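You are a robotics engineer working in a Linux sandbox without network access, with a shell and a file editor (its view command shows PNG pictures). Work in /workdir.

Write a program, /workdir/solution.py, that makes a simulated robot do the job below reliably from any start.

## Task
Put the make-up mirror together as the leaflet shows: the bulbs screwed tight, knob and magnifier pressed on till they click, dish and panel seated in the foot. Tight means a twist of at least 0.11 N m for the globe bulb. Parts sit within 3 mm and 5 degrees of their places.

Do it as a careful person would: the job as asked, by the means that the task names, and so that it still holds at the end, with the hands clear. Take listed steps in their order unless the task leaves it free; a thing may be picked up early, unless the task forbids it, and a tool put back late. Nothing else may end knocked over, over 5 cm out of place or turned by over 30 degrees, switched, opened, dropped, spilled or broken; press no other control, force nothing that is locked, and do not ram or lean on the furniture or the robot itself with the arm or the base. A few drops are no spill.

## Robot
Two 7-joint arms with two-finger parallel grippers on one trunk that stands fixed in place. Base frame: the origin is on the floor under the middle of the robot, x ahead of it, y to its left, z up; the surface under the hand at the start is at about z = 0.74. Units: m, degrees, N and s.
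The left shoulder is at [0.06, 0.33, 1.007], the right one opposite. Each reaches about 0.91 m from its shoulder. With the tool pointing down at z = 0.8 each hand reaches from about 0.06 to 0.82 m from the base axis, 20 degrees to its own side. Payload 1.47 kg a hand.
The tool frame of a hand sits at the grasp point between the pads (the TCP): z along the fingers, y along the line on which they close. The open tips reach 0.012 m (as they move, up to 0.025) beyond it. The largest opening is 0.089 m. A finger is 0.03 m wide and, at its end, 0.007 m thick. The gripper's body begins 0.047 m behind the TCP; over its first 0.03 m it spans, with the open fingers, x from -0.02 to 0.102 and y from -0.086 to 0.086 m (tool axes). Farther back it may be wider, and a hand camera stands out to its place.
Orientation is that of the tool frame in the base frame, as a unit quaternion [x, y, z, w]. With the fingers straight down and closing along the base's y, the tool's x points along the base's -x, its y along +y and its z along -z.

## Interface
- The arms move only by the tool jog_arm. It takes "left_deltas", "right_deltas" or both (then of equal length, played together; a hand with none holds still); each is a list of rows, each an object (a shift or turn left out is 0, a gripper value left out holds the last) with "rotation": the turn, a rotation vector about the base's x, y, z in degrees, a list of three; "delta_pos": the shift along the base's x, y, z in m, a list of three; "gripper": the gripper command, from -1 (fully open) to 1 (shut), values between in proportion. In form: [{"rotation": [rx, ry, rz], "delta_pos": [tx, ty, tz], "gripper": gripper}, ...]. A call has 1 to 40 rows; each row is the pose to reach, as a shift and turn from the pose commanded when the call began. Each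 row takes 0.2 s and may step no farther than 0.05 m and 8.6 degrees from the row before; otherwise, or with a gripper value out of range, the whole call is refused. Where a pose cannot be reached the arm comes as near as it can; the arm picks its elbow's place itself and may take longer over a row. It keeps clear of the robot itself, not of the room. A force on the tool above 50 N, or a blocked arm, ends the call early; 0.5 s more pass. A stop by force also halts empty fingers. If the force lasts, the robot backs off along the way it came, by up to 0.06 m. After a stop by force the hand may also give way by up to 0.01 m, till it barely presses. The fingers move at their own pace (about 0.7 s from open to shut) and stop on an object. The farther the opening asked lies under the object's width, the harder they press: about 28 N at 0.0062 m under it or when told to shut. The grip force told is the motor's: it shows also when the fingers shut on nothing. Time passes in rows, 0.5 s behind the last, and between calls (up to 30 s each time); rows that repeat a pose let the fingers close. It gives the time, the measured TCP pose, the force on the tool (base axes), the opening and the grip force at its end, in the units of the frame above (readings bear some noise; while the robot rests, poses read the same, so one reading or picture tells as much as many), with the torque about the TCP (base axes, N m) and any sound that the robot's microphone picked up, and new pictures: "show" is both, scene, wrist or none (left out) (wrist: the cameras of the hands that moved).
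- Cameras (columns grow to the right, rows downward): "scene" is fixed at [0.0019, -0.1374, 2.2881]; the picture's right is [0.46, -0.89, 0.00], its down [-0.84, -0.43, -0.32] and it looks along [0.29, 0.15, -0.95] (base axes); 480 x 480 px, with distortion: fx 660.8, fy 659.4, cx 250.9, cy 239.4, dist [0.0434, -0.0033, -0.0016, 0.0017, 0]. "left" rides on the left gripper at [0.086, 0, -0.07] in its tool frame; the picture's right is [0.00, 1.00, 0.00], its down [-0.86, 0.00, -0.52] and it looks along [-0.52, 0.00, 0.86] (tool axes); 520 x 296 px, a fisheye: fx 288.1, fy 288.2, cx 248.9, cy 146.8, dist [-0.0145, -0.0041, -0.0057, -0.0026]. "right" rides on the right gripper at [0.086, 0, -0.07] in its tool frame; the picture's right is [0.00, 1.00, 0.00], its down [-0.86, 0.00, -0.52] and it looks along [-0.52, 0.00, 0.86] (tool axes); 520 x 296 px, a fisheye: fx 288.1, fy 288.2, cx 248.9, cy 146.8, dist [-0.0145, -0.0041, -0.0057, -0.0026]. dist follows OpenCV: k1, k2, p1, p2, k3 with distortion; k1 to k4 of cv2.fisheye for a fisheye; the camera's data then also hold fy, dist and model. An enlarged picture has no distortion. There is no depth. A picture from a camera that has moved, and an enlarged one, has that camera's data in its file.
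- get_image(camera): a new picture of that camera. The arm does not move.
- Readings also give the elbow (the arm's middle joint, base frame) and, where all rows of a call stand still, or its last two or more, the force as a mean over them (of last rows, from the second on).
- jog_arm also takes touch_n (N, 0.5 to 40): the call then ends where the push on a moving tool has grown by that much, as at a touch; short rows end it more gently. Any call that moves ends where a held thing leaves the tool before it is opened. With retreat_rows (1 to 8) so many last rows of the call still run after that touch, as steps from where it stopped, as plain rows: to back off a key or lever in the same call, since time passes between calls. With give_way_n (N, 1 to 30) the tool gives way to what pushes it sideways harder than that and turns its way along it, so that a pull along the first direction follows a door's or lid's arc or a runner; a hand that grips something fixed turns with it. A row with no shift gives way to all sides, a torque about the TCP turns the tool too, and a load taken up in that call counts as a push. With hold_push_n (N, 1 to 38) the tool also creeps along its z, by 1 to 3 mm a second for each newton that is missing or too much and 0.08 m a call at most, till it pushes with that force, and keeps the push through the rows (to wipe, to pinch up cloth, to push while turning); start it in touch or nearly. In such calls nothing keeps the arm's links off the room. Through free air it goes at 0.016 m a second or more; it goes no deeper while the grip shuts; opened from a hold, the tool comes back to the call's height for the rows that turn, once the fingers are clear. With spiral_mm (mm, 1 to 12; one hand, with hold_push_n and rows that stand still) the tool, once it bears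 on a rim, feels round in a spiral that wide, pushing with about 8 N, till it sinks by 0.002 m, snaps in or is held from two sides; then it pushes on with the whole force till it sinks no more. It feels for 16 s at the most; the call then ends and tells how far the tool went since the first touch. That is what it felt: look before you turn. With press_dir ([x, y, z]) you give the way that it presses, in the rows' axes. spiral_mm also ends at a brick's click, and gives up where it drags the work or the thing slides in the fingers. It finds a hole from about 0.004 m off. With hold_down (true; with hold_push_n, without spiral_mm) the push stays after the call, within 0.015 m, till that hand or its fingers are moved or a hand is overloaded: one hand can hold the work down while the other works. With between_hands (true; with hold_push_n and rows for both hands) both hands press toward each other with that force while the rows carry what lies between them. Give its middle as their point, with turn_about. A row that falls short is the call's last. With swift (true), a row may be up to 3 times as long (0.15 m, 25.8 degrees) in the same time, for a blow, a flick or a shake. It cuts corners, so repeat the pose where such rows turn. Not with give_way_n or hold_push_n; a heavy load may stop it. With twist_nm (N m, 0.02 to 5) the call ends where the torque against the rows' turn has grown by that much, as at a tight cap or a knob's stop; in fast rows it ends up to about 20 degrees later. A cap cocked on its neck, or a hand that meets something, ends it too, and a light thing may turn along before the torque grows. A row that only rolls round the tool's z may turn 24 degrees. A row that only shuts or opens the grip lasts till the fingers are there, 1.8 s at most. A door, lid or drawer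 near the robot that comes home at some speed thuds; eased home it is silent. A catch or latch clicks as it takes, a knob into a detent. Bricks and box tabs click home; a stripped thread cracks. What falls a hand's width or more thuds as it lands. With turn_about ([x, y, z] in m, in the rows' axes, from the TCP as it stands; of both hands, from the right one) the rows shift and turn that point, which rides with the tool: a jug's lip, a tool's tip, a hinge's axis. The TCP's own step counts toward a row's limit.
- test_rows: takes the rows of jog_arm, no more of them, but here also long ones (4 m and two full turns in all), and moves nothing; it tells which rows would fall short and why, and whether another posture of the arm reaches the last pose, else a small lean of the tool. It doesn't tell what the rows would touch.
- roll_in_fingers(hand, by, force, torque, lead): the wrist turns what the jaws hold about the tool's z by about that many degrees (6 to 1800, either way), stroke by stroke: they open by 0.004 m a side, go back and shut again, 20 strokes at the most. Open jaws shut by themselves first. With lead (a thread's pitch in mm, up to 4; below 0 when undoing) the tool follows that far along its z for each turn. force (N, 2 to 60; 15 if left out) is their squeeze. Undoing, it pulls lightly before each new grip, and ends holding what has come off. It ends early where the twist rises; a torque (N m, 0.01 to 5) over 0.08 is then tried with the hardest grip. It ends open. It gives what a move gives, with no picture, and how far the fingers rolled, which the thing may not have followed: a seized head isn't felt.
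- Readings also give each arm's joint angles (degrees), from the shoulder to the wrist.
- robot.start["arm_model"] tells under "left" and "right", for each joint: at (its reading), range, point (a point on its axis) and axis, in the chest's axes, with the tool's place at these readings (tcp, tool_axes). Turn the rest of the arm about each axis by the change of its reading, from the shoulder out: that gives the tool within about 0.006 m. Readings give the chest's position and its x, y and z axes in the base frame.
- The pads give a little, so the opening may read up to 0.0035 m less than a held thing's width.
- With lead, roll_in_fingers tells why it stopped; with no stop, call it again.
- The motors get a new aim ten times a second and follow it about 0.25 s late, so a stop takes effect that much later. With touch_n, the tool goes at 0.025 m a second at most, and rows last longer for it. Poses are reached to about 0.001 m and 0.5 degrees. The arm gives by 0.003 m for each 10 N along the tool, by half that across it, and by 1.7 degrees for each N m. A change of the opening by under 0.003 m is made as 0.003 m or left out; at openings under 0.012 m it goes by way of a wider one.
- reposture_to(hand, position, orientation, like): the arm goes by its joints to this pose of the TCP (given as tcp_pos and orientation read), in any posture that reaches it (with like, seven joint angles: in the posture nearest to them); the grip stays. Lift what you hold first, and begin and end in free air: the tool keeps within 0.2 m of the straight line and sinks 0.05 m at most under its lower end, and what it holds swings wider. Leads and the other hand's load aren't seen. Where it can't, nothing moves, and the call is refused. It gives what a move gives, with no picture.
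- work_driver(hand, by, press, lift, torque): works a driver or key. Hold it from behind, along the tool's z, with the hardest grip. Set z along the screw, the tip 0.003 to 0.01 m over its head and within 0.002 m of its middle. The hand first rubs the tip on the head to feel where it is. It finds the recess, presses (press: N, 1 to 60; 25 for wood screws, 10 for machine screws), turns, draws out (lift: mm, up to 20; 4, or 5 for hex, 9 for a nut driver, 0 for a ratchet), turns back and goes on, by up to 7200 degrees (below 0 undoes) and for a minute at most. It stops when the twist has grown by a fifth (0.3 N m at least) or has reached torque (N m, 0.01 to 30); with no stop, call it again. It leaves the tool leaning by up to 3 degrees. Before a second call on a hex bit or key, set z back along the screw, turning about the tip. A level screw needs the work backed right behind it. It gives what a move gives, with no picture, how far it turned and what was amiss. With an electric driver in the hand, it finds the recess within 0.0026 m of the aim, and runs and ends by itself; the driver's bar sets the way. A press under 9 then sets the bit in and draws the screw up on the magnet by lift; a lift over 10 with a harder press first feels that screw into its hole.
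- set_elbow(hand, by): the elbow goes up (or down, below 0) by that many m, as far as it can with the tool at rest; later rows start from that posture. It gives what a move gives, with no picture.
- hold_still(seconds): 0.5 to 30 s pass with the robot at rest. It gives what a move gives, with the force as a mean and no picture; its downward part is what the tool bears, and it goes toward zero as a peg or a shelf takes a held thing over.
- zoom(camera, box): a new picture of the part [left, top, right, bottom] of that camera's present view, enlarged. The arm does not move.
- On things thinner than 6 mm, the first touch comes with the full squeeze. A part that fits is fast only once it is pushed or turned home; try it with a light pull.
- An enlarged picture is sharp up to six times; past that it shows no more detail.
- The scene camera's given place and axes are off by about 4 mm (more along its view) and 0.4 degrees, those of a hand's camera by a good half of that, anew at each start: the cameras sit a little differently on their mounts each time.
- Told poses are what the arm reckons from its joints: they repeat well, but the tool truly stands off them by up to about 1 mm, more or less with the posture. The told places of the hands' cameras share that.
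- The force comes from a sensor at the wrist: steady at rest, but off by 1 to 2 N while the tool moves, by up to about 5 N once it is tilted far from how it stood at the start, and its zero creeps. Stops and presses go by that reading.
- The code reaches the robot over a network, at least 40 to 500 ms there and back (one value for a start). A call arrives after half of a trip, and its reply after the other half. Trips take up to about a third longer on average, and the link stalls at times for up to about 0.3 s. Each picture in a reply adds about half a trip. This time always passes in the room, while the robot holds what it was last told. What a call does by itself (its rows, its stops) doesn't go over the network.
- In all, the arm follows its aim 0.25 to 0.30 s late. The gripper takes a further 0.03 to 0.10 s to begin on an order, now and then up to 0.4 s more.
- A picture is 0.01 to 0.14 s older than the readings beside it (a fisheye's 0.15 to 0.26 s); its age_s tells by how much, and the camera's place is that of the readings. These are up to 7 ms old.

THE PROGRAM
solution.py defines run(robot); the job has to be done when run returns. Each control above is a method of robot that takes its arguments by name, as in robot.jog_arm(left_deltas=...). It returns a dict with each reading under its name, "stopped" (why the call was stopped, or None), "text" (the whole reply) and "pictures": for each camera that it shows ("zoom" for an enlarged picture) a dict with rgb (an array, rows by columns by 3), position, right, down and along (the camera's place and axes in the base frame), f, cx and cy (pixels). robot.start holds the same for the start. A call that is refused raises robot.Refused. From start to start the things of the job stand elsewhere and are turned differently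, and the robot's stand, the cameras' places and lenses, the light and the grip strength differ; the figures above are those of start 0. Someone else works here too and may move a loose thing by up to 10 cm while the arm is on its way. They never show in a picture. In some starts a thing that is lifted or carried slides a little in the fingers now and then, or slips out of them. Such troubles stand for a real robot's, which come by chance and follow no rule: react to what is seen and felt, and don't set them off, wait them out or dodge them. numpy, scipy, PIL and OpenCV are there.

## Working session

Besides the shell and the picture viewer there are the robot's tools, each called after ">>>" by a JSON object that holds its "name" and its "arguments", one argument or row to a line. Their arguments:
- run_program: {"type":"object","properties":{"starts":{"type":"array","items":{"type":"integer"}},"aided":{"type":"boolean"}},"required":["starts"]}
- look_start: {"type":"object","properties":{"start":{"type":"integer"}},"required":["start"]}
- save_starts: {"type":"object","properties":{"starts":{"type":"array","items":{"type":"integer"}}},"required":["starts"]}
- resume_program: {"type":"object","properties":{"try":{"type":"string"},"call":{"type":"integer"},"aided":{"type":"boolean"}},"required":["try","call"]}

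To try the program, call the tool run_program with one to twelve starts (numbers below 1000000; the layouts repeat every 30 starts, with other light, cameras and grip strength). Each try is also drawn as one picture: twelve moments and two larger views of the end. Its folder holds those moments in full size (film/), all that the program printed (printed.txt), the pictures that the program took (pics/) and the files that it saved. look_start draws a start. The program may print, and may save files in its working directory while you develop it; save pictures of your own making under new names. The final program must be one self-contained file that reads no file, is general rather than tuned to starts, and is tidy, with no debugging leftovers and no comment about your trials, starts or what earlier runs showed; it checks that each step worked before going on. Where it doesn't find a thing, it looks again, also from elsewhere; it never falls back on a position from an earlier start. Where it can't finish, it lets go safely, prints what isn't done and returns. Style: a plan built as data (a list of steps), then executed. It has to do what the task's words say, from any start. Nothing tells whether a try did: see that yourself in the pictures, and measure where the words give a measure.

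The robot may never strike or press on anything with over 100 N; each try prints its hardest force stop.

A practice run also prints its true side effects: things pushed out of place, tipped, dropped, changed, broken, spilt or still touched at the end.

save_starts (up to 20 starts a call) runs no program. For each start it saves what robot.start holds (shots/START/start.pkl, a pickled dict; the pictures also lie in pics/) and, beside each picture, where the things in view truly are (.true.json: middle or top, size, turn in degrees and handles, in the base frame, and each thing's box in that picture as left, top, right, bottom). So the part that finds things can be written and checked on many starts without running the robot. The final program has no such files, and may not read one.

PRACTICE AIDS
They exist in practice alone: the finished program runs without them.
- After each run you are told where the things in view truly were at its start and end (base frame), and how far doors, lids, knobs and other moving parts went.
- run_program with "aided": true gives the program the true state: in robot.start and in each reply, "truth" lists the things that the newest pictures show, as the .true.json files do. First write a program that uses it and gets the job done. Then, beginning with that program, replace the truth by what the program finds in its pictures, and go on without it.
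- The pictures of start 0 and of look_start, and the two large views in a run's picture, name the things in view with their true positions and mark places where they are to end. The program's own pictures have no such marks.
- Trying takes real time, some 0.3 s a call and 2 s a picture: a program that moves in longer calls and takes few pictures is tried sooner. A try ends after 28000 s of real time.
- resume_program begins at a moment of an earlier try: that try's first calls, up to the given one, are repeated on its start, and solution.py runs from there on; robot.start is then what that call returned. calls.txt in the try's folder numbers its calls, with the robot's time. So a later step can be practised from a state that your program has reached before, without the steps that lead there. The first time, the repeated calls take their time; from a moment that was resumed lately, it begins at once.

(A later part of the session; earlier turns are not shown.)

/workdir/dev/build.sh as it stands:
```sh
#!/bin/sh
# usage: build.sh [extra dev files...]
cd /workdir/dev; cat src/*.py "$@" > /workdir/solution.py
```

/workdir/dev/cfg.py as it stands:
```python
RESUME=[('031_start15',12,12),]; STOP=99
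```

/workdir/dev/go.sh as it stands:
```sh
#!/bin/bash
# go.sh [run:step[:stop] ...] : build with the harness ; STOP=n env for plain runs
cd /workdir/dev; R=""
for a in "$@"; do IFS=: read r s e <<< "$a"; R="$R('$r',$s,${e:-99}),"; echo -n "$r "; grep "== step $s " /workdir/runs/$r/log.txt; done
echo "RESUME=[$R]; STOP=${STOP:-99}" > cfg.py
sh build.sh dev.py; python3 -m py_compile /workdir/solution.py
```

>>> {"name": "run_program", "arguments": {
  "starts": [20,21,22,23,24,25,26,27,28,29],
  "aided": false
}}

```text
start 20: the program ran to its end; ended at 1655 s after 929 calls; force stops 0; side effects: none; picture: runs/033_start20/film.png
truly, at the start (base frame, m): mirror foot middle [0.463, 0.176, 0.762], turned -179.0 degrees; mirror panel middle [0.426, 0.41, 0.782], turned -81.0 degrees; pink ring dish middle [0.43, -0.17, 0.756], turned 6.0 degrees; globe bulb middle [0.366, -0.048, 0.771], turned 96.0 degrees; globe bulb middle [0.428, -0.041, 0.771], turned 96.0 degrees; globe bulb middle [0.489, -0.034, 0.771], turned 96.0 degrees; globe bulb middle [0.497, -0.321, 0.756], turned -20.0 degrees; globe bulb middle [0.598, -0.168, 0.754], turned 11.0 degrees; globe bulb middle [0.402, -0.308, 0.756], turned 170.0 degrees; dimmer knob middle [0.365, -0.177, 0.752], turned 96.0 degrees; round magnifier middle [0.508, -0.161, 0.751], turned 96.0 degrees; blue parts tray middle [0.436, -0.113, 0.749], turned -84.0 degrees; mirror leaflet middle [0.783, 0.154, 0.873], turned -77.0 degrees; foam mirror rest middle [0.44, 0.412, 0.755], turned -81.0 degrees
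truly, at the end (base frame, m): mirror foot middle [0.562, 0.145, 0.762], turned -88.0 degrees; mirror panel middle [0.572, 0.145, 0.882], turned -88.0 degrees; pink ring dish middle [0.531, 0.18, 0.78], turned 92.0 degrees; globe bulb middle [0.551, 0.231, 0.896], turned 92.0 degrees; globe bulb middle [0.555, 0.059, 0.976], turned 92.0 degrees; globe bulb middle [0.551, 0.231, 0.976], turned 92.0 degrees; globe bulb middle [0.555, 0.059, 0.816], turned 92.0 degrees; globe bulb middle [0.555, 0.059, 0.896], turned -88.0 degrees; globe bulb middle [0.551, 0.231, 0.816], turned 92.0 degrees; dimmer knob middle [0.533, 0.108, 0.785], turned 11.0 degrees; round magnifier middle [0.56, 0.119, 0.826], turned -88.0 degrees; foam mirror rest middle [0.44, 0.412, 0.755], turned -81.0 degrees; blue parts tray middle [0.435, -0.113, 0.749], turned -84.0 degrees
put the knob on its shaft: the knob does not go into its place
The mirror is put together.

start 21: the program ran to its end; ended at 1723 s after 1050 calls; force stops 0; side effects: none; picture: runs/033_start21/film.png
truly, at the start (base frame, m): mirror foot middle [0.442, 0.113, 0.762], turned 2.0 degrees; mirror panel middle [0.362, 0.419, 0.782], turned -83.0 degrees; pink ring dish middle [0.384, -0.315, 0.752], turned 88.0 degrees; globe bulb middle [0.336, -0.053, 0.771], turned 90.0 degrees; globe bulb middle [0.398, -0.053, 0.771], turned 90.0 degrees; globe bulb middle [0.46, -0.053, 0.771], turned 90.0 degrees; globe bulb middle [0.543, -0.213, 0.756], turned -96.0 degrees; globe bulb middle [0.475, -0.247, 0.754], turned -35.0 degrees; globe bulb middle [0.537, -0.078, 0.754], turned 29.0 degrees; dimmer knob middle [0.32, -0.181, 0.752], turned 90.0 degrees; round magnifier middle [0.464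, -0.181, 0.751], turned 90.0 degrees; blue parts tray middle [0.398, -0.125, 0.749], turned -90.0 degrees; mirror leaflet middle [0.739, 0.155, 0.873], turned -75.0 degrees
truly, at the end (base frame, m): mirror foot middle [0.538, 0.159, 0.762], turned -78.0 degrees; mirror panel middle [0.548, 0.161, 0.882], turned -78.0 degrees; pink ring dish middle [0.501, 0.188, 0.78], turned 102.0 degrees; globe bulb middle [0.511, 0.242, 0.896], turned 102.0 degrees; globe bulb middle [0.546, 0.073, 0.976], turned 102.0 degrees; globe bulb middle [0.511, 0.242, 0.976], turned 102.0 degrees; globe bulb middle [0.546, 0.073, 0.896], turned -78.0 degrees; globe bulb middle [0.511, 0.242, 0.816], turned 102.0 degrees; globe bulb middle [0.546, 0.073, 0.816], turned 102.0 degrees; dimmer knob middle [0.516, 0.118, 0.785], turned 133.0 degrees; round magnifier middle [0.54, 0.133, 0.826], turned -78.0 degrees; foam mirror rest middle [0.376, 0.421, 0.755], turned -82.0 degrees; blue parts tray middle [0.398, -0.125, 0.749], turned -90.0 degrees
screw in bulb 4: the bulb's thread does not take
screw in bulb 5: the bulb lies otherwise than it did
The mirror is put together.

start 22: the program ran to its end; ended at 1480 s after 926 calls; force stops 0; side effects: none; picture: runs/033_start22/film.png
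truly, at the start (base frame, m): mirror foot middle [0.424, 0.137, 0.762], turned 29.0 degrees; mirror panel middle [0.414, 0.415, 0.782], turned -74.0 degrees; pink ring dish middle [0.495, -0.322, 0.752], turned -119.0 degrees; globe bulb middle [0.386, -0.053, 0.771], turned 90.0 degrees; globe bulb middle [0.448, -0.053, 0.771], turned 90.0 degrees; globe bulb middle [0.51, -0.053, 0.771], turned 90.0 degrees; globe bulb middle [0.636, -0.173, 0.757], turned 178.0 degrees; globe bulb middle [0.586, -0.253, 0.756], turned 86.0 degrees; globe bulb middle [0.448, -0.11, 0.771], turned 73.0 degrees; dimmer knob middle [0.37, -0.181, 0.752], turned 90.0 degrees; round magnifier middle [0.514, -0.181, 0.751], turned 90.0 degrees; blue parts tray middle [0.448, -0.125, 0.749], turned -90.0 degrees; mirror leaflet middle [0.758, 0.17, 0.873], turned -87.0 degrees; foam mirror rest middle [0.428, 0.418, 0.755], turned -74.0 degrees
truly, at the end (base frame, m): mirror foot middle [0.572, 0.152, 0.762], turned -89.0 degrees; mirror panel middle [0.582, 0.152, 0.882], turned -89.0 degrees; pink ring dish middle [0.541, 0.186, 0.78], turned -88.0 degrees; globe bulb middle [0.56, 0.238, 0.976], turned 91.0 degrees; globe bulb middle [0.56, 0.238, 0.896], turned 91.0 degrees; globe bulb middle [0.565, 0.066, 0.976], turned 91.0 degrees; globe bulb middle [0.56, 0.238, 0.816], turned 91.0 degrees; globe bulb middle [0.565, 0.066, 0.816], turned -89.0 degrees; globe bulb middle [0.565, 0.066, 0.896], turned 91.0 degrees; dimmer knob middle [0.543, 0.115, 0.785], turned 90.0 degrees; round magnifier middle [0.57, 0.126, 0.826], turned -89.0 degrees; foam mirror rest middle [0.428, 0.419, 0.755], turned -74.0 degrees; blue parts tray middle [0.448, -0.125, 0.749], turned -90.0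 degrees
put the knob on its shaft: the knob does not go into its place
The mirror is put together.

start 23: the program ran to its end; ended at 912 s after 543 calls; force stops 0; side effects: vm bulb5 is still touched; picture: runs/033_start23/film.png
truly, at the start (base frame, m): mirror foot middle [0.448, 0.122, 0.762], turned 9.0 degrees; mirror panel middle [0.4, 0.36, 0.782], turned -80.0 degrees; pink ring dish middle [0.463, -0.179, 0.756], turned -161.0 degrees; globe bulb middle [0.386, -0.053, 0.771], turned 90.0 degrees; globe bulb middle [0.448, -0.053, 0.771], turned 90.0 degrees; globe bulb middle [0.51, -0.053, 0.771], turned 90.0 degrees; globe bulb middle [0.417, -0.274, 0.756], turned -131.0 degrees; globe bulb middle [0.385, -0.11, 0.771], turned -163.0 degrees; globe bulb middle [0.515, -0.246, 0.76], turned -100.0 degrees; dimmer knob middle [0.37, -0.181, 0.752], turned 90.0 degrees; round magnifier middle [0.59, -0.199, 0.747], turned 40.0 degrees; blue parts tray middle [0.448, -0.125, 0.749], turned -90.0 degrees; mirror leaflet middle [0.755, 0.103, 0.873], turned -96.0 degrees; foam mirror rest middle [0.414, 0.362, 0.755], turned -80.0 degrees
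truly, at the end (base frame, m): mirror foot middle [0.54, 0.146, 0.762], turned -79.0 degrees; mirror panel middle [0.55, 0.149, 0.882], turned -79.0 degrees; pink ring dish middle [0.504, 0.176, 0.78], turned -79.0 degrees; globe bulb middle [0.515, 0.229, 0.896], turned 101.0 degrees; globe bulb middle [0.547, 0.06, 0.976], turned 101.0 degrees; globe bulb middle [0.515, 0.229, 0.976], turned -80.0 degrees; globe bulb middle [0.417, -0.274, 0.756], turned -131.0 degrees; globe bulb middle [0.547, 0.06, 0.896], turned -79.0 degrees; globe bulb middle [0.332, -0.247, 1.064], turned -132.0 degrees; dimmer knob middle [0.518, 0.105, 0.785], turned 101.0 degrees; round magnifier middle [0.59, -0.199, 0.747], turned 40.0 degrees; foam mirror rest middle [0.414, 0.362, 0.755], turned -79.0 degrees; blue parts tray middle [0.448, -0.125, 0.749], turned -90.0 degrees
screw in bulb 5: the right hand has no room
screw in bulb 5: the right hand has no room
screw in bulb 5: the right hand has no room
screw in bulb 5: the right hand has no room
screw in bulb 5: the right hand has no room
screw in bulb 5: the right hand has no room
screw in bulb 5: the right hand has no room
screw in bulb 5: the right hand has no room
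screw in bulb 5: the right hand has no room
screw in bulb 5: the right hand has no room
Not done: screw in bulb 5; screw in bulb 6; put the magnifier on its peg; press the magnifier till it clicks

start 24: the program ran to its end; ended at 1528 s after 894 calls; force stops 0; side effects: none; picture: runs/033_start24/film.png
truly, at the start (base frame, m): mirror foot middle [0.507, 0.129, 0.762], turned 176.0 degrees; mirror panel middle [0.475, 0.422, 0.782], turned -85.0 degrees; pink ring dish middle [0.437, -0.178, 0.756], turned -92.0 degrees; globe bulb middle [0.381, -0.059, 0.771], turned 87.0 degrees; globe bulb middle [0.443, -0.063, 0.771], turned 87.0 degrees; globe bulb middle [0.505, -0.066, 0.771], turned 87.0 degrees; globe bulb middle [0.583, -0.212, 0.756], turned 127.0 degrees; globe bulb middle [0.511, -0.286, 0.754], turned -102.0 degrees; globe bulb middle [0.501, -0.123, 0.771], turned 87.0 degrees; dimmer knob middle [0.358, -0.186, 0.752], turned 87.0 degrees; round magnifier middle [0.502, -0.194, 0.751], turned 87.0 degrees; blue parts tray middle [0.439, -0.135, 0.749], turned -93.0 degrees
truly, at the end (base frame, m): mirror foot middle [0.563, 0.132, 0.762], turned -89.0 degrees; mirror panel middle [0.573, 0.133, 0.882], turned -89.0 degrees; pink ring dish middle [0.532, 0.167, 0.78], turned -89.0 degrees; globe bulb middle [0.552, 0.219, 0.976], turned 91.0 degrees; globe bulb middle [0.555, 0.047, 0.976], turned 91.0 degrees; globe bulb middle [0.552, 0.219, 0.896], turned 91.0 degrees; globe bulb middle [0.552, 0.219, 0.816], turned -89.0 degrees; globe bulb middle [0.555, 0.047, 0.816], turned 91.0 degrees; globe bulb middle [0.555, 0.047, 0.896], turned 91.0 degrees; dimmer knob middle [0.533, 0.096, 0.785], turned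 119.0 degrees; round magnifier middle [0.56, 0.107, 0.826], turned 91.0 degrees; foam mirror rest middle [0.488, 0.424, 0.755], turned -85.0 degrees; blue parts tray middle [0.436, -0.134, 0.749], turned -93.0 degrees
The mirror is put together.

start 25: the program ran to its end; ended at 316 s after 195 calls; force stops 0; side effects: none; picture: runs/033_start25/film.png
truly, at the start (base frame, m): mirror foot middle [0.537, 0.123, 0.762], turned 155.0 degrees; mirror panel middle [0.504, 0.404, 0.782], turned -100.0 degrees; pink ring dish middle [0.626, -0.113, 0.752], turned -37.0 degrees; globe bulb middle [0.417, -0.05, 0.771], turned 90.0 degrees; globe bulb middle [0.479, -0.05, 0.771], turned 90.0 degrees; globe bulb middle [0.541, -0.051, 0.771], turned 90.0 degrees; globe bulb middle [0.462, -0.183, 0.76], turned 139.0 degrees; globe bulb middle [0.645, -0.26, 0.756], turned 64.0 degrees; globe bulb middle [0.54, -0.152, 0.76], turned 83.0 degrees; dimmer knob middle [0.4, -0.178, 0.752], turned 90.0 degrees; round magnifier middle [0.467, -0.257, 0.747], turned -172.0 degrees; blue parts tray middle [0.478, -0.122, 0.749], turned -90.0 degrees; foam mirror rest middle [0.518, 0.402, 0.755], turned -100.0 degrees; mirror leaflet middle [0.819, 0.124, 0.873], turned -77.0 degrees
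truly, at the end (base frame, m): mirror foot middle [0.556, 0.148, 0.762], turned -90.0 degrees; mirror panel middle [0.504, 0.404, 0.782], turned -100.0 degrees; pink ring dish middle [0.527, 0.184, 0.78], turned -90.0 degrees; globe bulb middle [0.417, -0.05, 0.771], turned 90.0 degrees; globe bulb middle [0.479, -0.05, 0.771], turned 90.0 degrees; globe bulb middle [0.541, -0.051, 0.771], turned 90.0 degrees; globe bulb middle [0.473, -0.167, 0.761], turned 57.0 degrees; globe bulb middle [0.645, -0.26, 0.756], turned 64.0 degrees; globe bulb middle [0.575, -0.166, 0.761], turned -22.0 degrees; dimmer knob middle [0.526, 0.112, 0.785], turned 120.0 degrees; round magnifier middle [0.467, -0.257, 0.747], turned -172.0 degrees; foam mirror rest middle [0.518, 0.402, 0.755], turned -100.0 degrees; blue parts tray middle [0.478, -0.122, 0.749], turned -90.0 degrees
stand the foot facing the robot: the foot is not where it was
seat the panel: the left hand has no room
seat the panel: the left hand has no room
seat the panel: the left hand has no room
seat the panel: the left hand has no room
seat the panel: the left hand has no room
seat the panel: the left hand has no room
seat the panel: the left hand has no room
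seat the panel: the left hand has no room
seat the panel: the left hand has no room
seat the panel: the left hand has no room
Not done: seat the panel; steady the mirror; screw in bulb 1; screw in bulb 2; screw in bulb 3; screw in bulb 4; screw in bulb 5; screw in bulb 6; put the magnifier on its peg; press the magnifier till it clicks

start 26: the program ran to its end; ended at 1622 s after 961 calls; force stops 0; side effects: none; picture: runs/033_start26/film.png
truly, at the start (base frame, m): mirror foot middle [0.369, 0.117, 0.762], turned 43.0 degrees; mirror panel middle [0.441, 0.395, 0.782], turned -95.0 degrees; pink ring dish middle [0.405, -0.186, 0.756], turned -33.0 degrees; globe bulb middle [0.336, -0.053, 0.771], turned 90.0 degrees; globe bulb middle [0.398, -0.053, 0.771], turned 90.0 degrees; globe bulb middle [0.46, -0.053, 0.771], turned 90.0 degrees; globe bulb middle [0.477, -0.186, 0.76], turned -174.0 degrees; globe bulb middle [0.538, -0.198, 0.756], turned -33.0 degrees; globe bulb middle [0.53, -0.269, 0.756], turned -39.0 degrees; dimmer knob middle [0.32, -0.181, 0.752], turned 90.0 degrees; round magnifier middle [0.398, -0.312, 0.747], turned -138.0 degrees; blue parts tray middle [0.398, -0.125, 0.749], turned -90.0 degrees; mirror leaflet middle [0.744, 0.11, 0.873], turned -89.0 degrees; foam mirror rest middle [0.454, 0.394, 0.755], turned -95.0 degrees
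truly, at the end (base frame, m): mirror foot middle [0.551, 0.132, 0.762], turned -88.0 degrees; mirror panel middle [0.561, 0.133, 0.882], turned -88.0 degrees; pink ring dish middle [0.519, 0.167, 0.78], turned 92.0 degrees; globe bulb middle [0.544, 0.047, 0.976], turned 92.0 degrees; globe bulb middle [0.539, 0.219, 0.976], turned 92.0 degrees; globe bulb middle [0.539, 0.219, 0.896], turned 92.0 degrees; globe bulb middle [0.544, 0.047, 0.896], turned -88.0 degrees; globe bulb middle [0.539, 0.219, 0.816], turned -88.0 degrees; globe bulb middle [0.544, 0.047, 0.816], turned 92.0 degrees; dimmer knob middle [0.522, 0.096, 0.785], turned 122.0 degrees; round magnifier middle [0.549, 0.107, 0.826], turned -88.0 degrees; foam mirror rest middle [0.454, 0.394, 0.755], turned -95.0 degrees; blue parts tray middle [0.398, -0.125, 0.749], turned -90.0 degrees
screw in bulb 5: the bulb is not where it was
The mirror is put together.

start 27: the program ran to its end; ended at 1543 s after 1055 calls; force stops 0; side effects: none; picture: runs/033_start27/film.png
truly, at the start (base frame, m): mirror foot middle [0.445, 0.095, 0.762], turned -2.0 degrees; mirror panel middle [0.439, 0.323, 0.782], turned -73.0 degrees; pink ring dish middle [0.594, -0.296, 0.752], turned 51.0 degrees; globe bulb middle [0.343, -0.124, 0.771], turned 96.0 degrees; globe bulb middle [0.405, -0.117, 0.771], turned 96.0 degrees; globe bulb middle [0.467, -0.111, 0.771], turned 96.0 degrees; globe bulb middle [0.406, -0.334, 0.754], turned -77.0 degrees; globe bulb middle [0.583, -0.147, 0.756], turned -121.0 degrees; globe bulb middle [0.487, -0.333, 0.754], turned -32.0 degrees; dimmer knob middle [0.342, -0.253, 0.752], turned 96.0 degrees; round magnifier middle [0.467, -0.216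, 0.751], turned 59.0 degrees; blue parts tray middle [0.413, -0.189, 0.749], turned -84.0 degrees; mirror leaflet middle [0.78, 0.145, 0.873], turned -74.0 degrees
truly, at the end (base frame, m): mirror foot middle [0.543, 0.078, 0.762], turned -89.0 degrees; mirror panel middle [0.554, 0.079, 0.882], turned -89.0 degrees; pink ring dish middle [0.512, 0.113, 0.78], turned 91.0 degrees; globe bulb middle [0.532, 0.164, 0.896], turned 91.0 degrees; globe bulb middle [0.536, -0.008, 0.976], turned 91.0 degrees; globe bulb middle [0.532, 0.164, 0.976], turned 91.0 degrees; globe bulb middle [0.536, -0.008, 0.816], turned -89.0 degrees; globe bulb middle [0.536, -0.008, 0.896], turned -89.0 degrees; globe bulb middle [0.532, 0.164, 0.816], turned -89.0 degrees; dimmer knob middle [0.514, 0.042, 0.785], turned 134.0 degrees; round magnifier middle [0.541, 0.053, 0.826], turned 91.0 degrees; blue parts tray middle [0.412, -0.186, 0.749], turned -85.0 degrees; foam mirror rest middle [0.452, 0.327, 0.755], turned -73.0 degrees
screw in bulb 5: the bulb is not where it was
The mirror is put together.

start 28: the program ran to its end; ended at 271 s after 176 calls; force stops 0; side effects: none; picture: runs/033_start28/film.png
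truly, at the start (base frame, m): mirror foot middle [0.409, 0.135, 0.762], turned 132.0 degrees; mirror panel middle [0.454, 0.43, 0.782], turned -110.0 degrees; pink ring dish middle [0.466, -0.321, 0.752], turned 71.0 degrees; globe bulb middle [0.386, -0.053, 0.771], turned 90.0 degrees; globe bulb middle [0.448, -0.053, 0.771], turned 90.0 degrees; globe bulb middle [0.51, -0.053, 0.771], turned 90.0 degrees; globe bulb middle [0.386, -0.11, 0.771], turned 90.0 degrees; globe bulb middle [0.588, -0.234, 0.754], turned -16.0 degrees; globe bulb middle [0.544, -0.117, 0.763], turned 117.0 degrees; dimmer knob middle [0.37, -0.181, 0.752], turned 90.0 degrees; round magnifier middle [0.506, -0.193, 0.751], turned -93.0 degrees; blue parts tray middle [0.448, -0.125, 0.749], turned -90.0 degrees
truly, at the end (base frame, m): mirror foot middle [0.556, 0.15, 0.762], turned -91.0 degrees; mirror panel middle [0.454, 0.43, 0.782], turned -110.0 degrees; pink ring dish middle [0.526, 0.187, 0.78], turned 89.0 degrees; globe bulb middle [0.386, -0.053, 0.771], turned 90.0 degrees; globe bulb middle [0.448, -0.053, 0.771], turned 90.0 degrees; globe bulb middle [0.51, -0.053, 0.771], turned 90.0 degrees; globe bulb middle [0.386, -0.11, 0.771], turned 90.0 degrees; globe bulb middle [0.588, -0.234, 0.754], turned -16.0 degrees; globe bulb middle [0.544, -0.117, 0.763], turned 118.0 degrees; dimmer knob middle [0.526, 0.115, 0.785], turned 126.0 degrees; round magnifier middle [0.506, -0.193, 0.751], turned -93.0 degrees; foam mirror rest middle [0.467, 0.426, 0.755], turned -110.0 degrees; blue parts tray middle [0.448, -0.125, 0.749], turned -90.0 degrees
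seat the panel: the left hand has no room
seat the panel: the left hand has no room
seat the panel: the left hand has no room
seat the panel: the left hand has no room
seat the panel: the left hand has no room
seat the panel: the left hand has no room
seat the panel: the left hand has no room
seat the panel: the left hand has no room
seat the panel: the left hand has no room
seat the panel: the left hand has no room
Not done: seat the panel; steady the mirror; screw in bulb 1; screw in bulb 2; screw in bulb 3; screw in bulb 4; screw in bulb 5; screw in bulb 6; put the magnifier on its peg; press the magnifier till it clicks

start 29: the program ran to its end; ended at 1584 s after 988 calls; force stops 0; side effects: none; picture: runs/033_start29/film.png
truly, at the start (base frame, m): mirror foot middle [0.606, 0.115, 0.762], turned -97.0 degrees; mirror panel middle [0.5, 0.378, 0.782], turned -93.0 degrees; pink ring dish middle [0.688, -0.088, 0.752], turned -93.0 degrees; globe bulb middle [0.469, -0.058, 0.771], turned 94.0 degrees; globe bulb middle [0.531, -0.054, 0.771], turned 94.0 degrees; globe bulb middle [0.592, -0.05, 0.771], turned 94.0 degrees; globe bulb middle [0.496, -0.147, 0.761], turned -158.0 degrees; globe bulb middle [0.609, -0.142, 0.76], turned 111.0 degrees; globe bulb middle [0.528, -0.253, 0.754], turned -126.0 degrees; dimmer knob middle [0.461, -0.187, 0.752], turned 94.0 degrees; round magnifier middle [0.693, -0.255, 0.747], turned 127.0 degrees; blue parts tray middle [0.535, -0.126, 0.749], turned -86.0 degrees
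truly, at the end (base frame, m): mirror foot middle [0.563, 0.144, 0.762], turned -90.0 degrees; mirror panel middle [0.573, 0.144, 0.882], turned -90.0 degrees; pink ring dish middle [0.533, 0.18, 0.78], turned -89.0 degrees; globe bulb middle [0.553, 0.23, 0.896], turned 90.0 degrees; globe bulb middle [0.555, 0.058, 0.976], turned 90.0 degrees; globe bulb middle [0.553, 0.23, 0.976], turned 91.0 degrees; globe bulb middle [0.555, 0.058, 0.896], turned 90.0 degrees; globe bulb middle [0.555, 0.058, 0.816], turned -90.0 degrees; globe bulb middle [0.553, 0.23, 0.816], turned 90.0 degrees; dimmer knob middle [0.533, 0.108, 0.785], turned 124.0 degrees; round magnifier middle [0.561, 0.118, 0.826], turned -90.0 degrees; foam mirror rest middle [0.514, 0.378, 0.755], turned -93.0 degrees; blue parts tray middle [0.535, -0.125, 0.749], turned -86.0 degrees
The mirror is put together.
```

View /workdir/runs/033_start23/film.png

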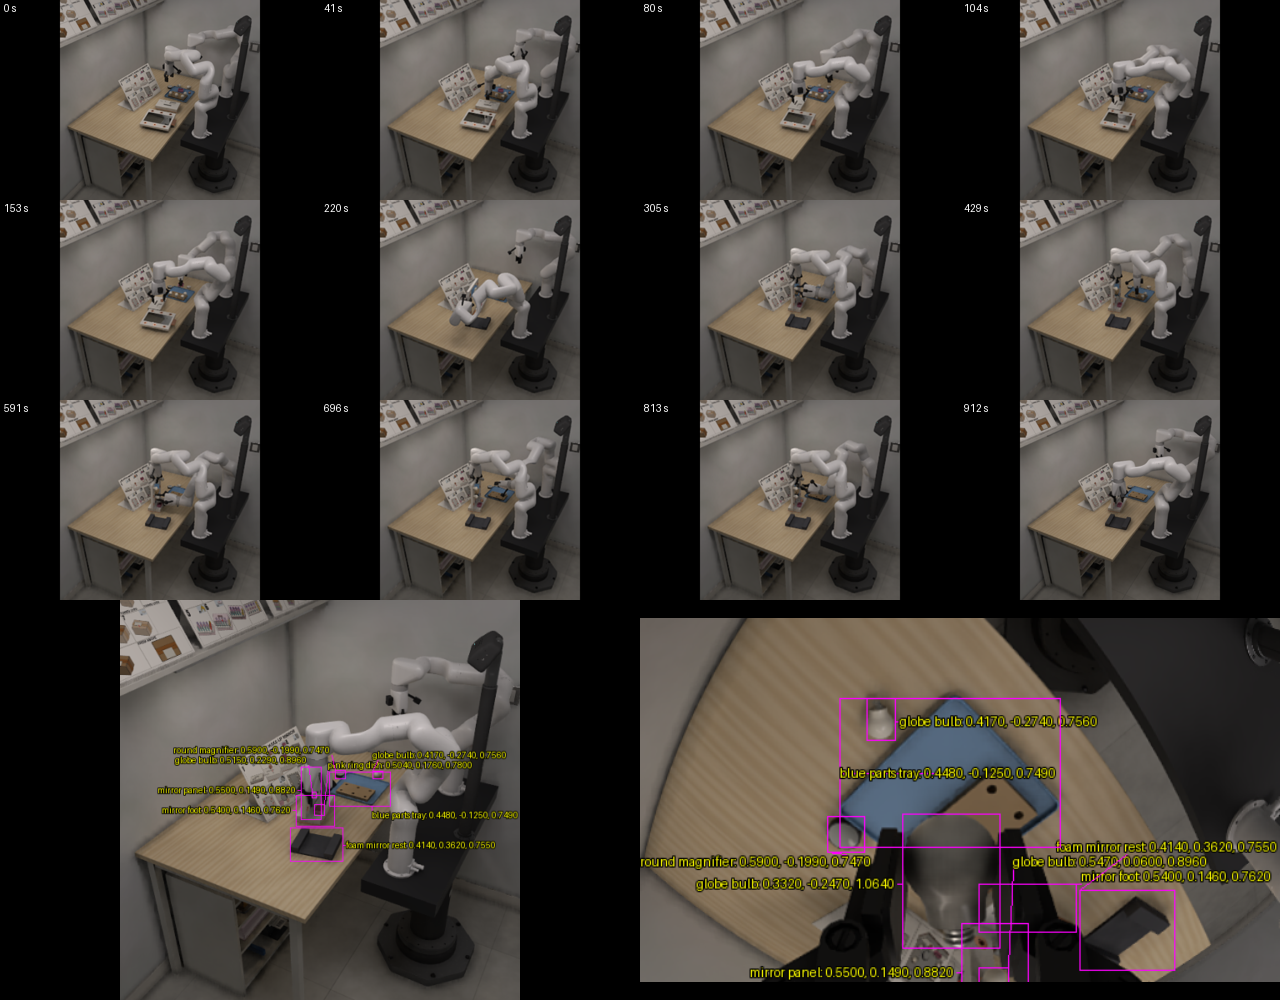

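```bash
cd /workdir; tail -25 runs/033_start23/calls.txt | cut -c1-200; tail -12 runs/033_start25/calls.txt | cut -c1-200; tail -12 runs/033_start28/calls.txt | cut -c1-200; ls shots; cat dev/fake.py | head -60; nproc; free -g
```

```text
518 880.6 s hold_still
519 880.7 s zoom
520 881.2 s zoom
521 884.1 s hold_still
522 884.2 s zoom
523 884.8 s zoom
524 887.7 s hold_still
525 887.8 s zoom
526 888.3 s zoom
527 891.2 s hold_still
528 891.3 s zoom
529 891.9 s zoom
530 894.8 s hold_still
531 894.9 s zoom
532 895.5 s zoom
533 898.4 s hold_still
534 898.5 s zoom
535 899.0 s zoom
536 901.9 s hold_still
537 902.0 s zoom
538 905.9 s reposture_to
539 906.9 s jog_arm
540 907.9 s jog_arm
541 909.3 s jog_arm
542 912.0 s reposture_to
184 297.1 s reposture_to
185 297.9 s reposture_to
186 299.0 s hold_still
187 299.1 s zoom
188 300.7 s hold_still
189 302.5 s reposture_to
190 309.9 s reposture_to
191 311.0 s hold_still
192 311.1 s zoom
193 312.7 s hold_still
194 314.5 s reposture_to
195 316.4 s reposture_to
165 254.5 s reposture_to
166 255.6 s hold_still
167 255.7 s zoom
168 257.4 s hold_still
169 259.3 s reposture_to
170 260.6 s reposture_to
171 261.7 s hold_still
172 262.0 s zoom
173 263.7 s hold_still
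174 265.5 s reposture_to
175 268.6 s reposture_to
176 271.0 s reposture_to
0
1
10
11
12
13
14
15
16
17
18
19
2
3
4
5
6
7
8
9
"""kinematic stand-in for planning checks"""
import pickle,numpy as np,time,sys
from scipy.spatial.transform import Rotation
class Fake:
    class Refused(Exception): pass
    def __init__(s,n,ns):
        s.start=pickle.load(open(f'/workdir/shots/{n}/start.pkl','rb')); s.r=dict(s.start); s.ns=ns
    def reposture_to(s,hand,position,orientation,like):
        s.r[hand+'_tcp_pos']=position; s.r[hand+'_orientation']=orientation; s.r[hand+'_joint angles']=like
        print('  rep',hand,np.round(position,3),np.round(like)); return s.r
    def __getattr__(s,n):
        if n=='zoom': return lambda **k: dict(pictures={'zoom':s.start['pictures']['left']})
        return lambda **k: s.r
if __name__=='__main__':
    ns={}; exec(open('/workdir/solution.py').read(),ns)
    import os; os.chdir('/tmp')
    for n in map(int,sys.argv[1:]):
        t=time.time(); ns['run'](Fake(n,ns)); print(n,time.time()-t)
2
               total        used        free      shared  buff/cache   available
Mem:               3           0           3           0           0           3
Swap:              0           0           0
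```

```bash
cd /workdir/dev; STOP=11 ./go.sh; cat cfg.py
```

```text
RESUME=[]; STOP=11
```

>>> {"name": "save_starts", "arguments": {
  "starts": [20,21,22,23,24,25,26,27,28,29]
}}

```text
shots/20: start.pkl, pics/000_scene.true.json, pics/000_right.true.json, pics/000_left.true.json
shots/21: start.pkl, pics/000_scene.true.json, pics/000_right.true.json, pics/000_left.true.json
shots/22: start.pkl, pics/000_scene.true.json, pics/000_right.true.json, pics/000_left.true.json
shots/23: start.pkl, pics/000_scene.true.json, pics/000_right.true.json, pics/000_left.true.json
shots/24: start.pkl, pics/000_scene.true.json, pics/000_right.true.json, pics/000_left.true.json
shots/25: start.pkl, pics/000_scene.true.json, pics/000_right.true.json, pics/000_left.true.json
shots/26: start.pkl, pics/000_scene.true.json, pics/000_right.true.json, pics/000_left.true.json
shots/27: start.pkl, pics/000_scene.true.json, pics/000_right.true.json, pics/000_left.true.json
shots/28: start.pkl, pics/000_scene.true.json, pics/000_right.true.json, pics/000_left.true.json
shots/29: start.pkl, pics/000_scene.true.json, pics/000_right.true.json, pics/000_left.true.json
```

>>> {"name": "run_program", "arguments": {
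  "starts": [23,25,28],
  "aided": false
}}

```text
start 23: the program ran to its end; ended at 972 s after 574 calls; force stops 0; side effects: vm bulb5 is still touched; picture: runs/035_start23/film.png
truly, at the start (base frame, m): mirror foot middle [0.448, 0.122, 0.762], turned 9.0 degrees; mirror panel middle [0.4, 0.36, 0.782], turned -80.0 degrees; pink ring dish middle [0.463, -0.179, 0.756], turned -161.0 degrees; globe bulb middle [0.386, -0.053, 0.771], turned 90.0 degrees; globe bulb middle [0.448, -0.053, 0.771], turned 90.0 degrees; globe bulb middle [0.51, -0.053, 0.771], turned 90.0 degrees; globe bulb middle [0.417, -0.274, 0.756], turned -131.0 degrees; globe bulb middle [0.385, -0.11, 0.771], turned -163.0 degrees; globe bulb middle [0.515, -0.246, 0.76], turned -100.0 degrees; dimmer knob middle [0.37, -0.181, 0.752], turned 90.0 degrees; round magnifier middle [0.59, -0.199, 0.747], turned 40.0 degrees; blue parts tray middle [0.448, -0.125, 0.749], turned -90.0 degrees; mirror leaflet middle [0.755, 0.103, 0.873], turned -96.0 degrees; foam mirror rest middle [0.414, 0.362, 0.755], turned -80.0 degrees
truly, at the end (base frame, m): mirror foot middle [0.541, 0.148, 0.762], turned -79.0 degrees; mirror panel middle [0.551, 0.151, 0.882], turned -80.0 degrees; pink ring dish middle [0.505, 0.179, 0.78], turned -80.0 degrees; globe bulb middle [0.517, 0.232, 0.896], turned 100.0 degrees; globe bulb middle [0.547, 0.063, 0.976], turned 100.0 degrees; globe bulb middle [0.517, 0.232, 0.976], turned -80.0 degrees; globe bulb middle [0.417, -0.274, 0.756], turned -131.0 degrees; globe bulb middle [0.547, 0.063, 0.896], turned -80.0 degrees; globe bulb middle [0.332, -0.246, 1.065], turned -132.0 degrees; dimmer knob middle [0.518, 0.108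, 0.785], turned 100.0 degrees; round magnifier middle [0.59, -0.199, 0.747], turned 40.0 degrees; foam mirror rest middle [0.414, 0.362, 0.755], turned -80.0 degrees; blue parts tray middle [0.448, -0.125, 0.749], turned -90.0 degrees
stand the foot facing the robot: the foot is not where it was
screw in bulb 5: the right hand has no room
screw in bulb 5: the right hand has no room
screw in bulb 5: the right hand has no room
screw in bulb 5: the right hand has no room
screw in bulb 5: the right hand has no room
screw in bulb 5: the right hand has no room
screw in bulb 5: the right hand has no room
screw in bulb 5: the right hand has no room
screw in bulb 5: the right hand has no room
screw in bulb 5: the right hand has no room
Not done: screw in bulb 5; screw in bulb 6; put the magnifier on its peg; press the magnifier till it clicks

start 25: the program ran to its end; ended at 294 s after 186 calls; force stops 0; side effects: none; picture: runs/035_start25/film.png
truly, at the start (base frame, m): mirror foot middle [0.537, 0.123, 0.762], turned 155.0 degrees; mirror panel middle [0.504, 0.404, 0.782], turned -100.0 degrees; pink ring dish middle [0.626, -0.113, 0.752], turned -37.0 degrees; globe bulb middle [0.417, -0.05, 0.771], turned 90.0 degrees; globe bulb middle [0.479, -0.05, 0.771], turned 90.0 degrees; globe bulb middle [0.541, -0.051, 0.771], turned 90.0 degrees; globe bulb middle [0.462, -0.183, 0.76], turned 139.0 degrees; globe bulb middle [0.645, -0.26, 0.756], turned 64.0 degrees; globe bulb middle [0.54, -0.152, 0.76], turned 83.0 degrees; dimmer knob middle [0.4, -0.178, 0.752], turned 90.0 degrees; round magnifier middle [0.467, -0.257, 0.747], turned -172.0 degrees; blue parts tray middle [0.478, -0.122, 0.749], turned -90.0 degrees; foam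 mirror rest middle [0.518, 0.402, 0.755], turned -100.0 degrees; mirror leaflet middle [0.819, 0.124, 0.873], turned -77.0 degrees
truly, at the end (base frame, m): mirror foot middle [0.557, 0.147, 0.762], turned -90.0 degrees; mirror panel middle [0.504, 0.404, 0.782], turned -100.0 degrees; pink ring dish middle [0.528, 0.183, 0.78], turned -90.0 degrees; globe bulb middle [0.417, -0.05, 0.771], turned 90.0 degrees; globe bulb middle [0.479, -0.05, 0.771], turned 90.0 degrees; globe bulb middle [0.541, -0.051, 0.771], turned 90.0 degrees; globe bulb middle [0.473, -0.167, 0.761], turned 57.0 degrees; globe bulb middle [0.645, -0.26, 0.756], turned 64.0 degrees; globe bulb middle [0.575, -0.166, 0.761], turned -22.0 degrees; dimmer knob middle [0.527, 0.111, 0.785], turned 119.0 degrees; round magnifier middle [0.467, -0.257, 0.747], turned -172.0 degrees; foam mirror rest middle [0.518, 0.402, 0.755], turned -100.0 degrees; blue parts tray middle [0.478, -0.122, 0.749], turned -90.0 degrees
seat the panel: the left hand has no room
seat the panel: the left hand has no room
seat the panel: the left hand has no room
seat the panel: the left hand has no room
seat the panel: the left hand has no room
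seat the panel: the left hand has no room
seat the panel: the left hand has no room
seat the panel: the left hand has no room
seat the panel: the left hand has no room
seat the panel: the left hand has no room
Not done: seat the panel; steady the mirror; screw in bulb 1; screw in bulb 2; screw in bulb 3; screw in bulb 4; screw in bulb 5; screw in bulb 6; put the magnifier on its peg; press the magnifier till it clicks

start 28: the program ran to its end; ended at 266 s after 176 calls; force stops 0; side effects: none; picture: runs/035_start28/film.png
truly, at the start (base frame, m): mirror foot middle [0.409, 0.135, 0.762], turned 132.0 degrees; mirror panel middle [0.454, 0.43, 0.782], turned -110.0 degrees; pink ring dish middle [0.466, -0.321, 0.752], turned 71.0 degrees; globe bulb middle [0.386, -0.053, 0.771], turned 90.0 degrees; globe bulb middle [0.448, -0.053, 0.771], turned 90.0 degrees; globe bulb middle [0.51, -0.053, 0.771], turned 90.0 degrees; globe bulb middle [0.386, -0.11, 0.771], turned 90.0 degrees; globe bulb middle [0.588, -0.234, 0.754], turned -16.0 degrees; globe bulb middle [0.544, -0.117, 0.763], turned 117.0 degrees; dimmer knob middle [0.37, -0.181, 0.752], turned 90.0 degrees; round magnifier middle [0.506, -0.193, 0.751], turned -93.0 degrees; blue parts tray middle [0.448, -0.125, 0.749], turned -90.0 degrees
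truly, at the end (base frame, m): mirror foot middle [0.556, 0.149, 0.762], turned -90.0 degrees; mirror panel middle [0.454, 0.43, 0.782], turned -110.0 degrees; pink ring dish middle [0.526, 0.185, 0.78], turned 90.0 degrees; globe bulb middle [0.386, -0.053, 0.771], turned 90.0 degrees; globe bulb middle [0.448, -0.053, 0.771], turned 90.0 degrees; globe bulb middle [0.51, -0.053, 0.771], turned 90.0 degrees; globe bulb middle [0.386, -0.11, 0.771], turned 90.0 degrees; globe bulb middle [0.588, -0.234, 0.754], turned -16.0 degrees; globe bulb middle [0.544, -0.117, 0.763], turned 119.0 degrees; dimmer knob middle [0.526, 0.113, 0.785], turned 120.0 degrees; round magnifier middle [0.506, -0.193, 0.751], turned -93.0 degrees; foam mirror rest middle [0.467, 0.426, 0.755], turned -110.0 degrees; blue parts tray middle [0.448, -0.125, 0.749], turned -90.0 degrees
seat the panel: the left hand has no room
seat the panel: the left hand has no room
seat the panel: the left hand has no room
seat the panel: the left hand has no room
seat the panel: the left hand has no room
seat the panel: the left hand has no room
seat the panel: the left hand has no room
seat the panel: the left hand has no room
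seat the panel: the left hand has no room
seat the panel: the left hand has no room
Not done: seat the panel; steady the mirror; screw in bulb 1; screw in bulb 2; screw in bulb 3; screw in bulb 4; screw in bulb 5; screw in bulb 6; put the magnifier on its peg; press the magnifier till it clicks
```

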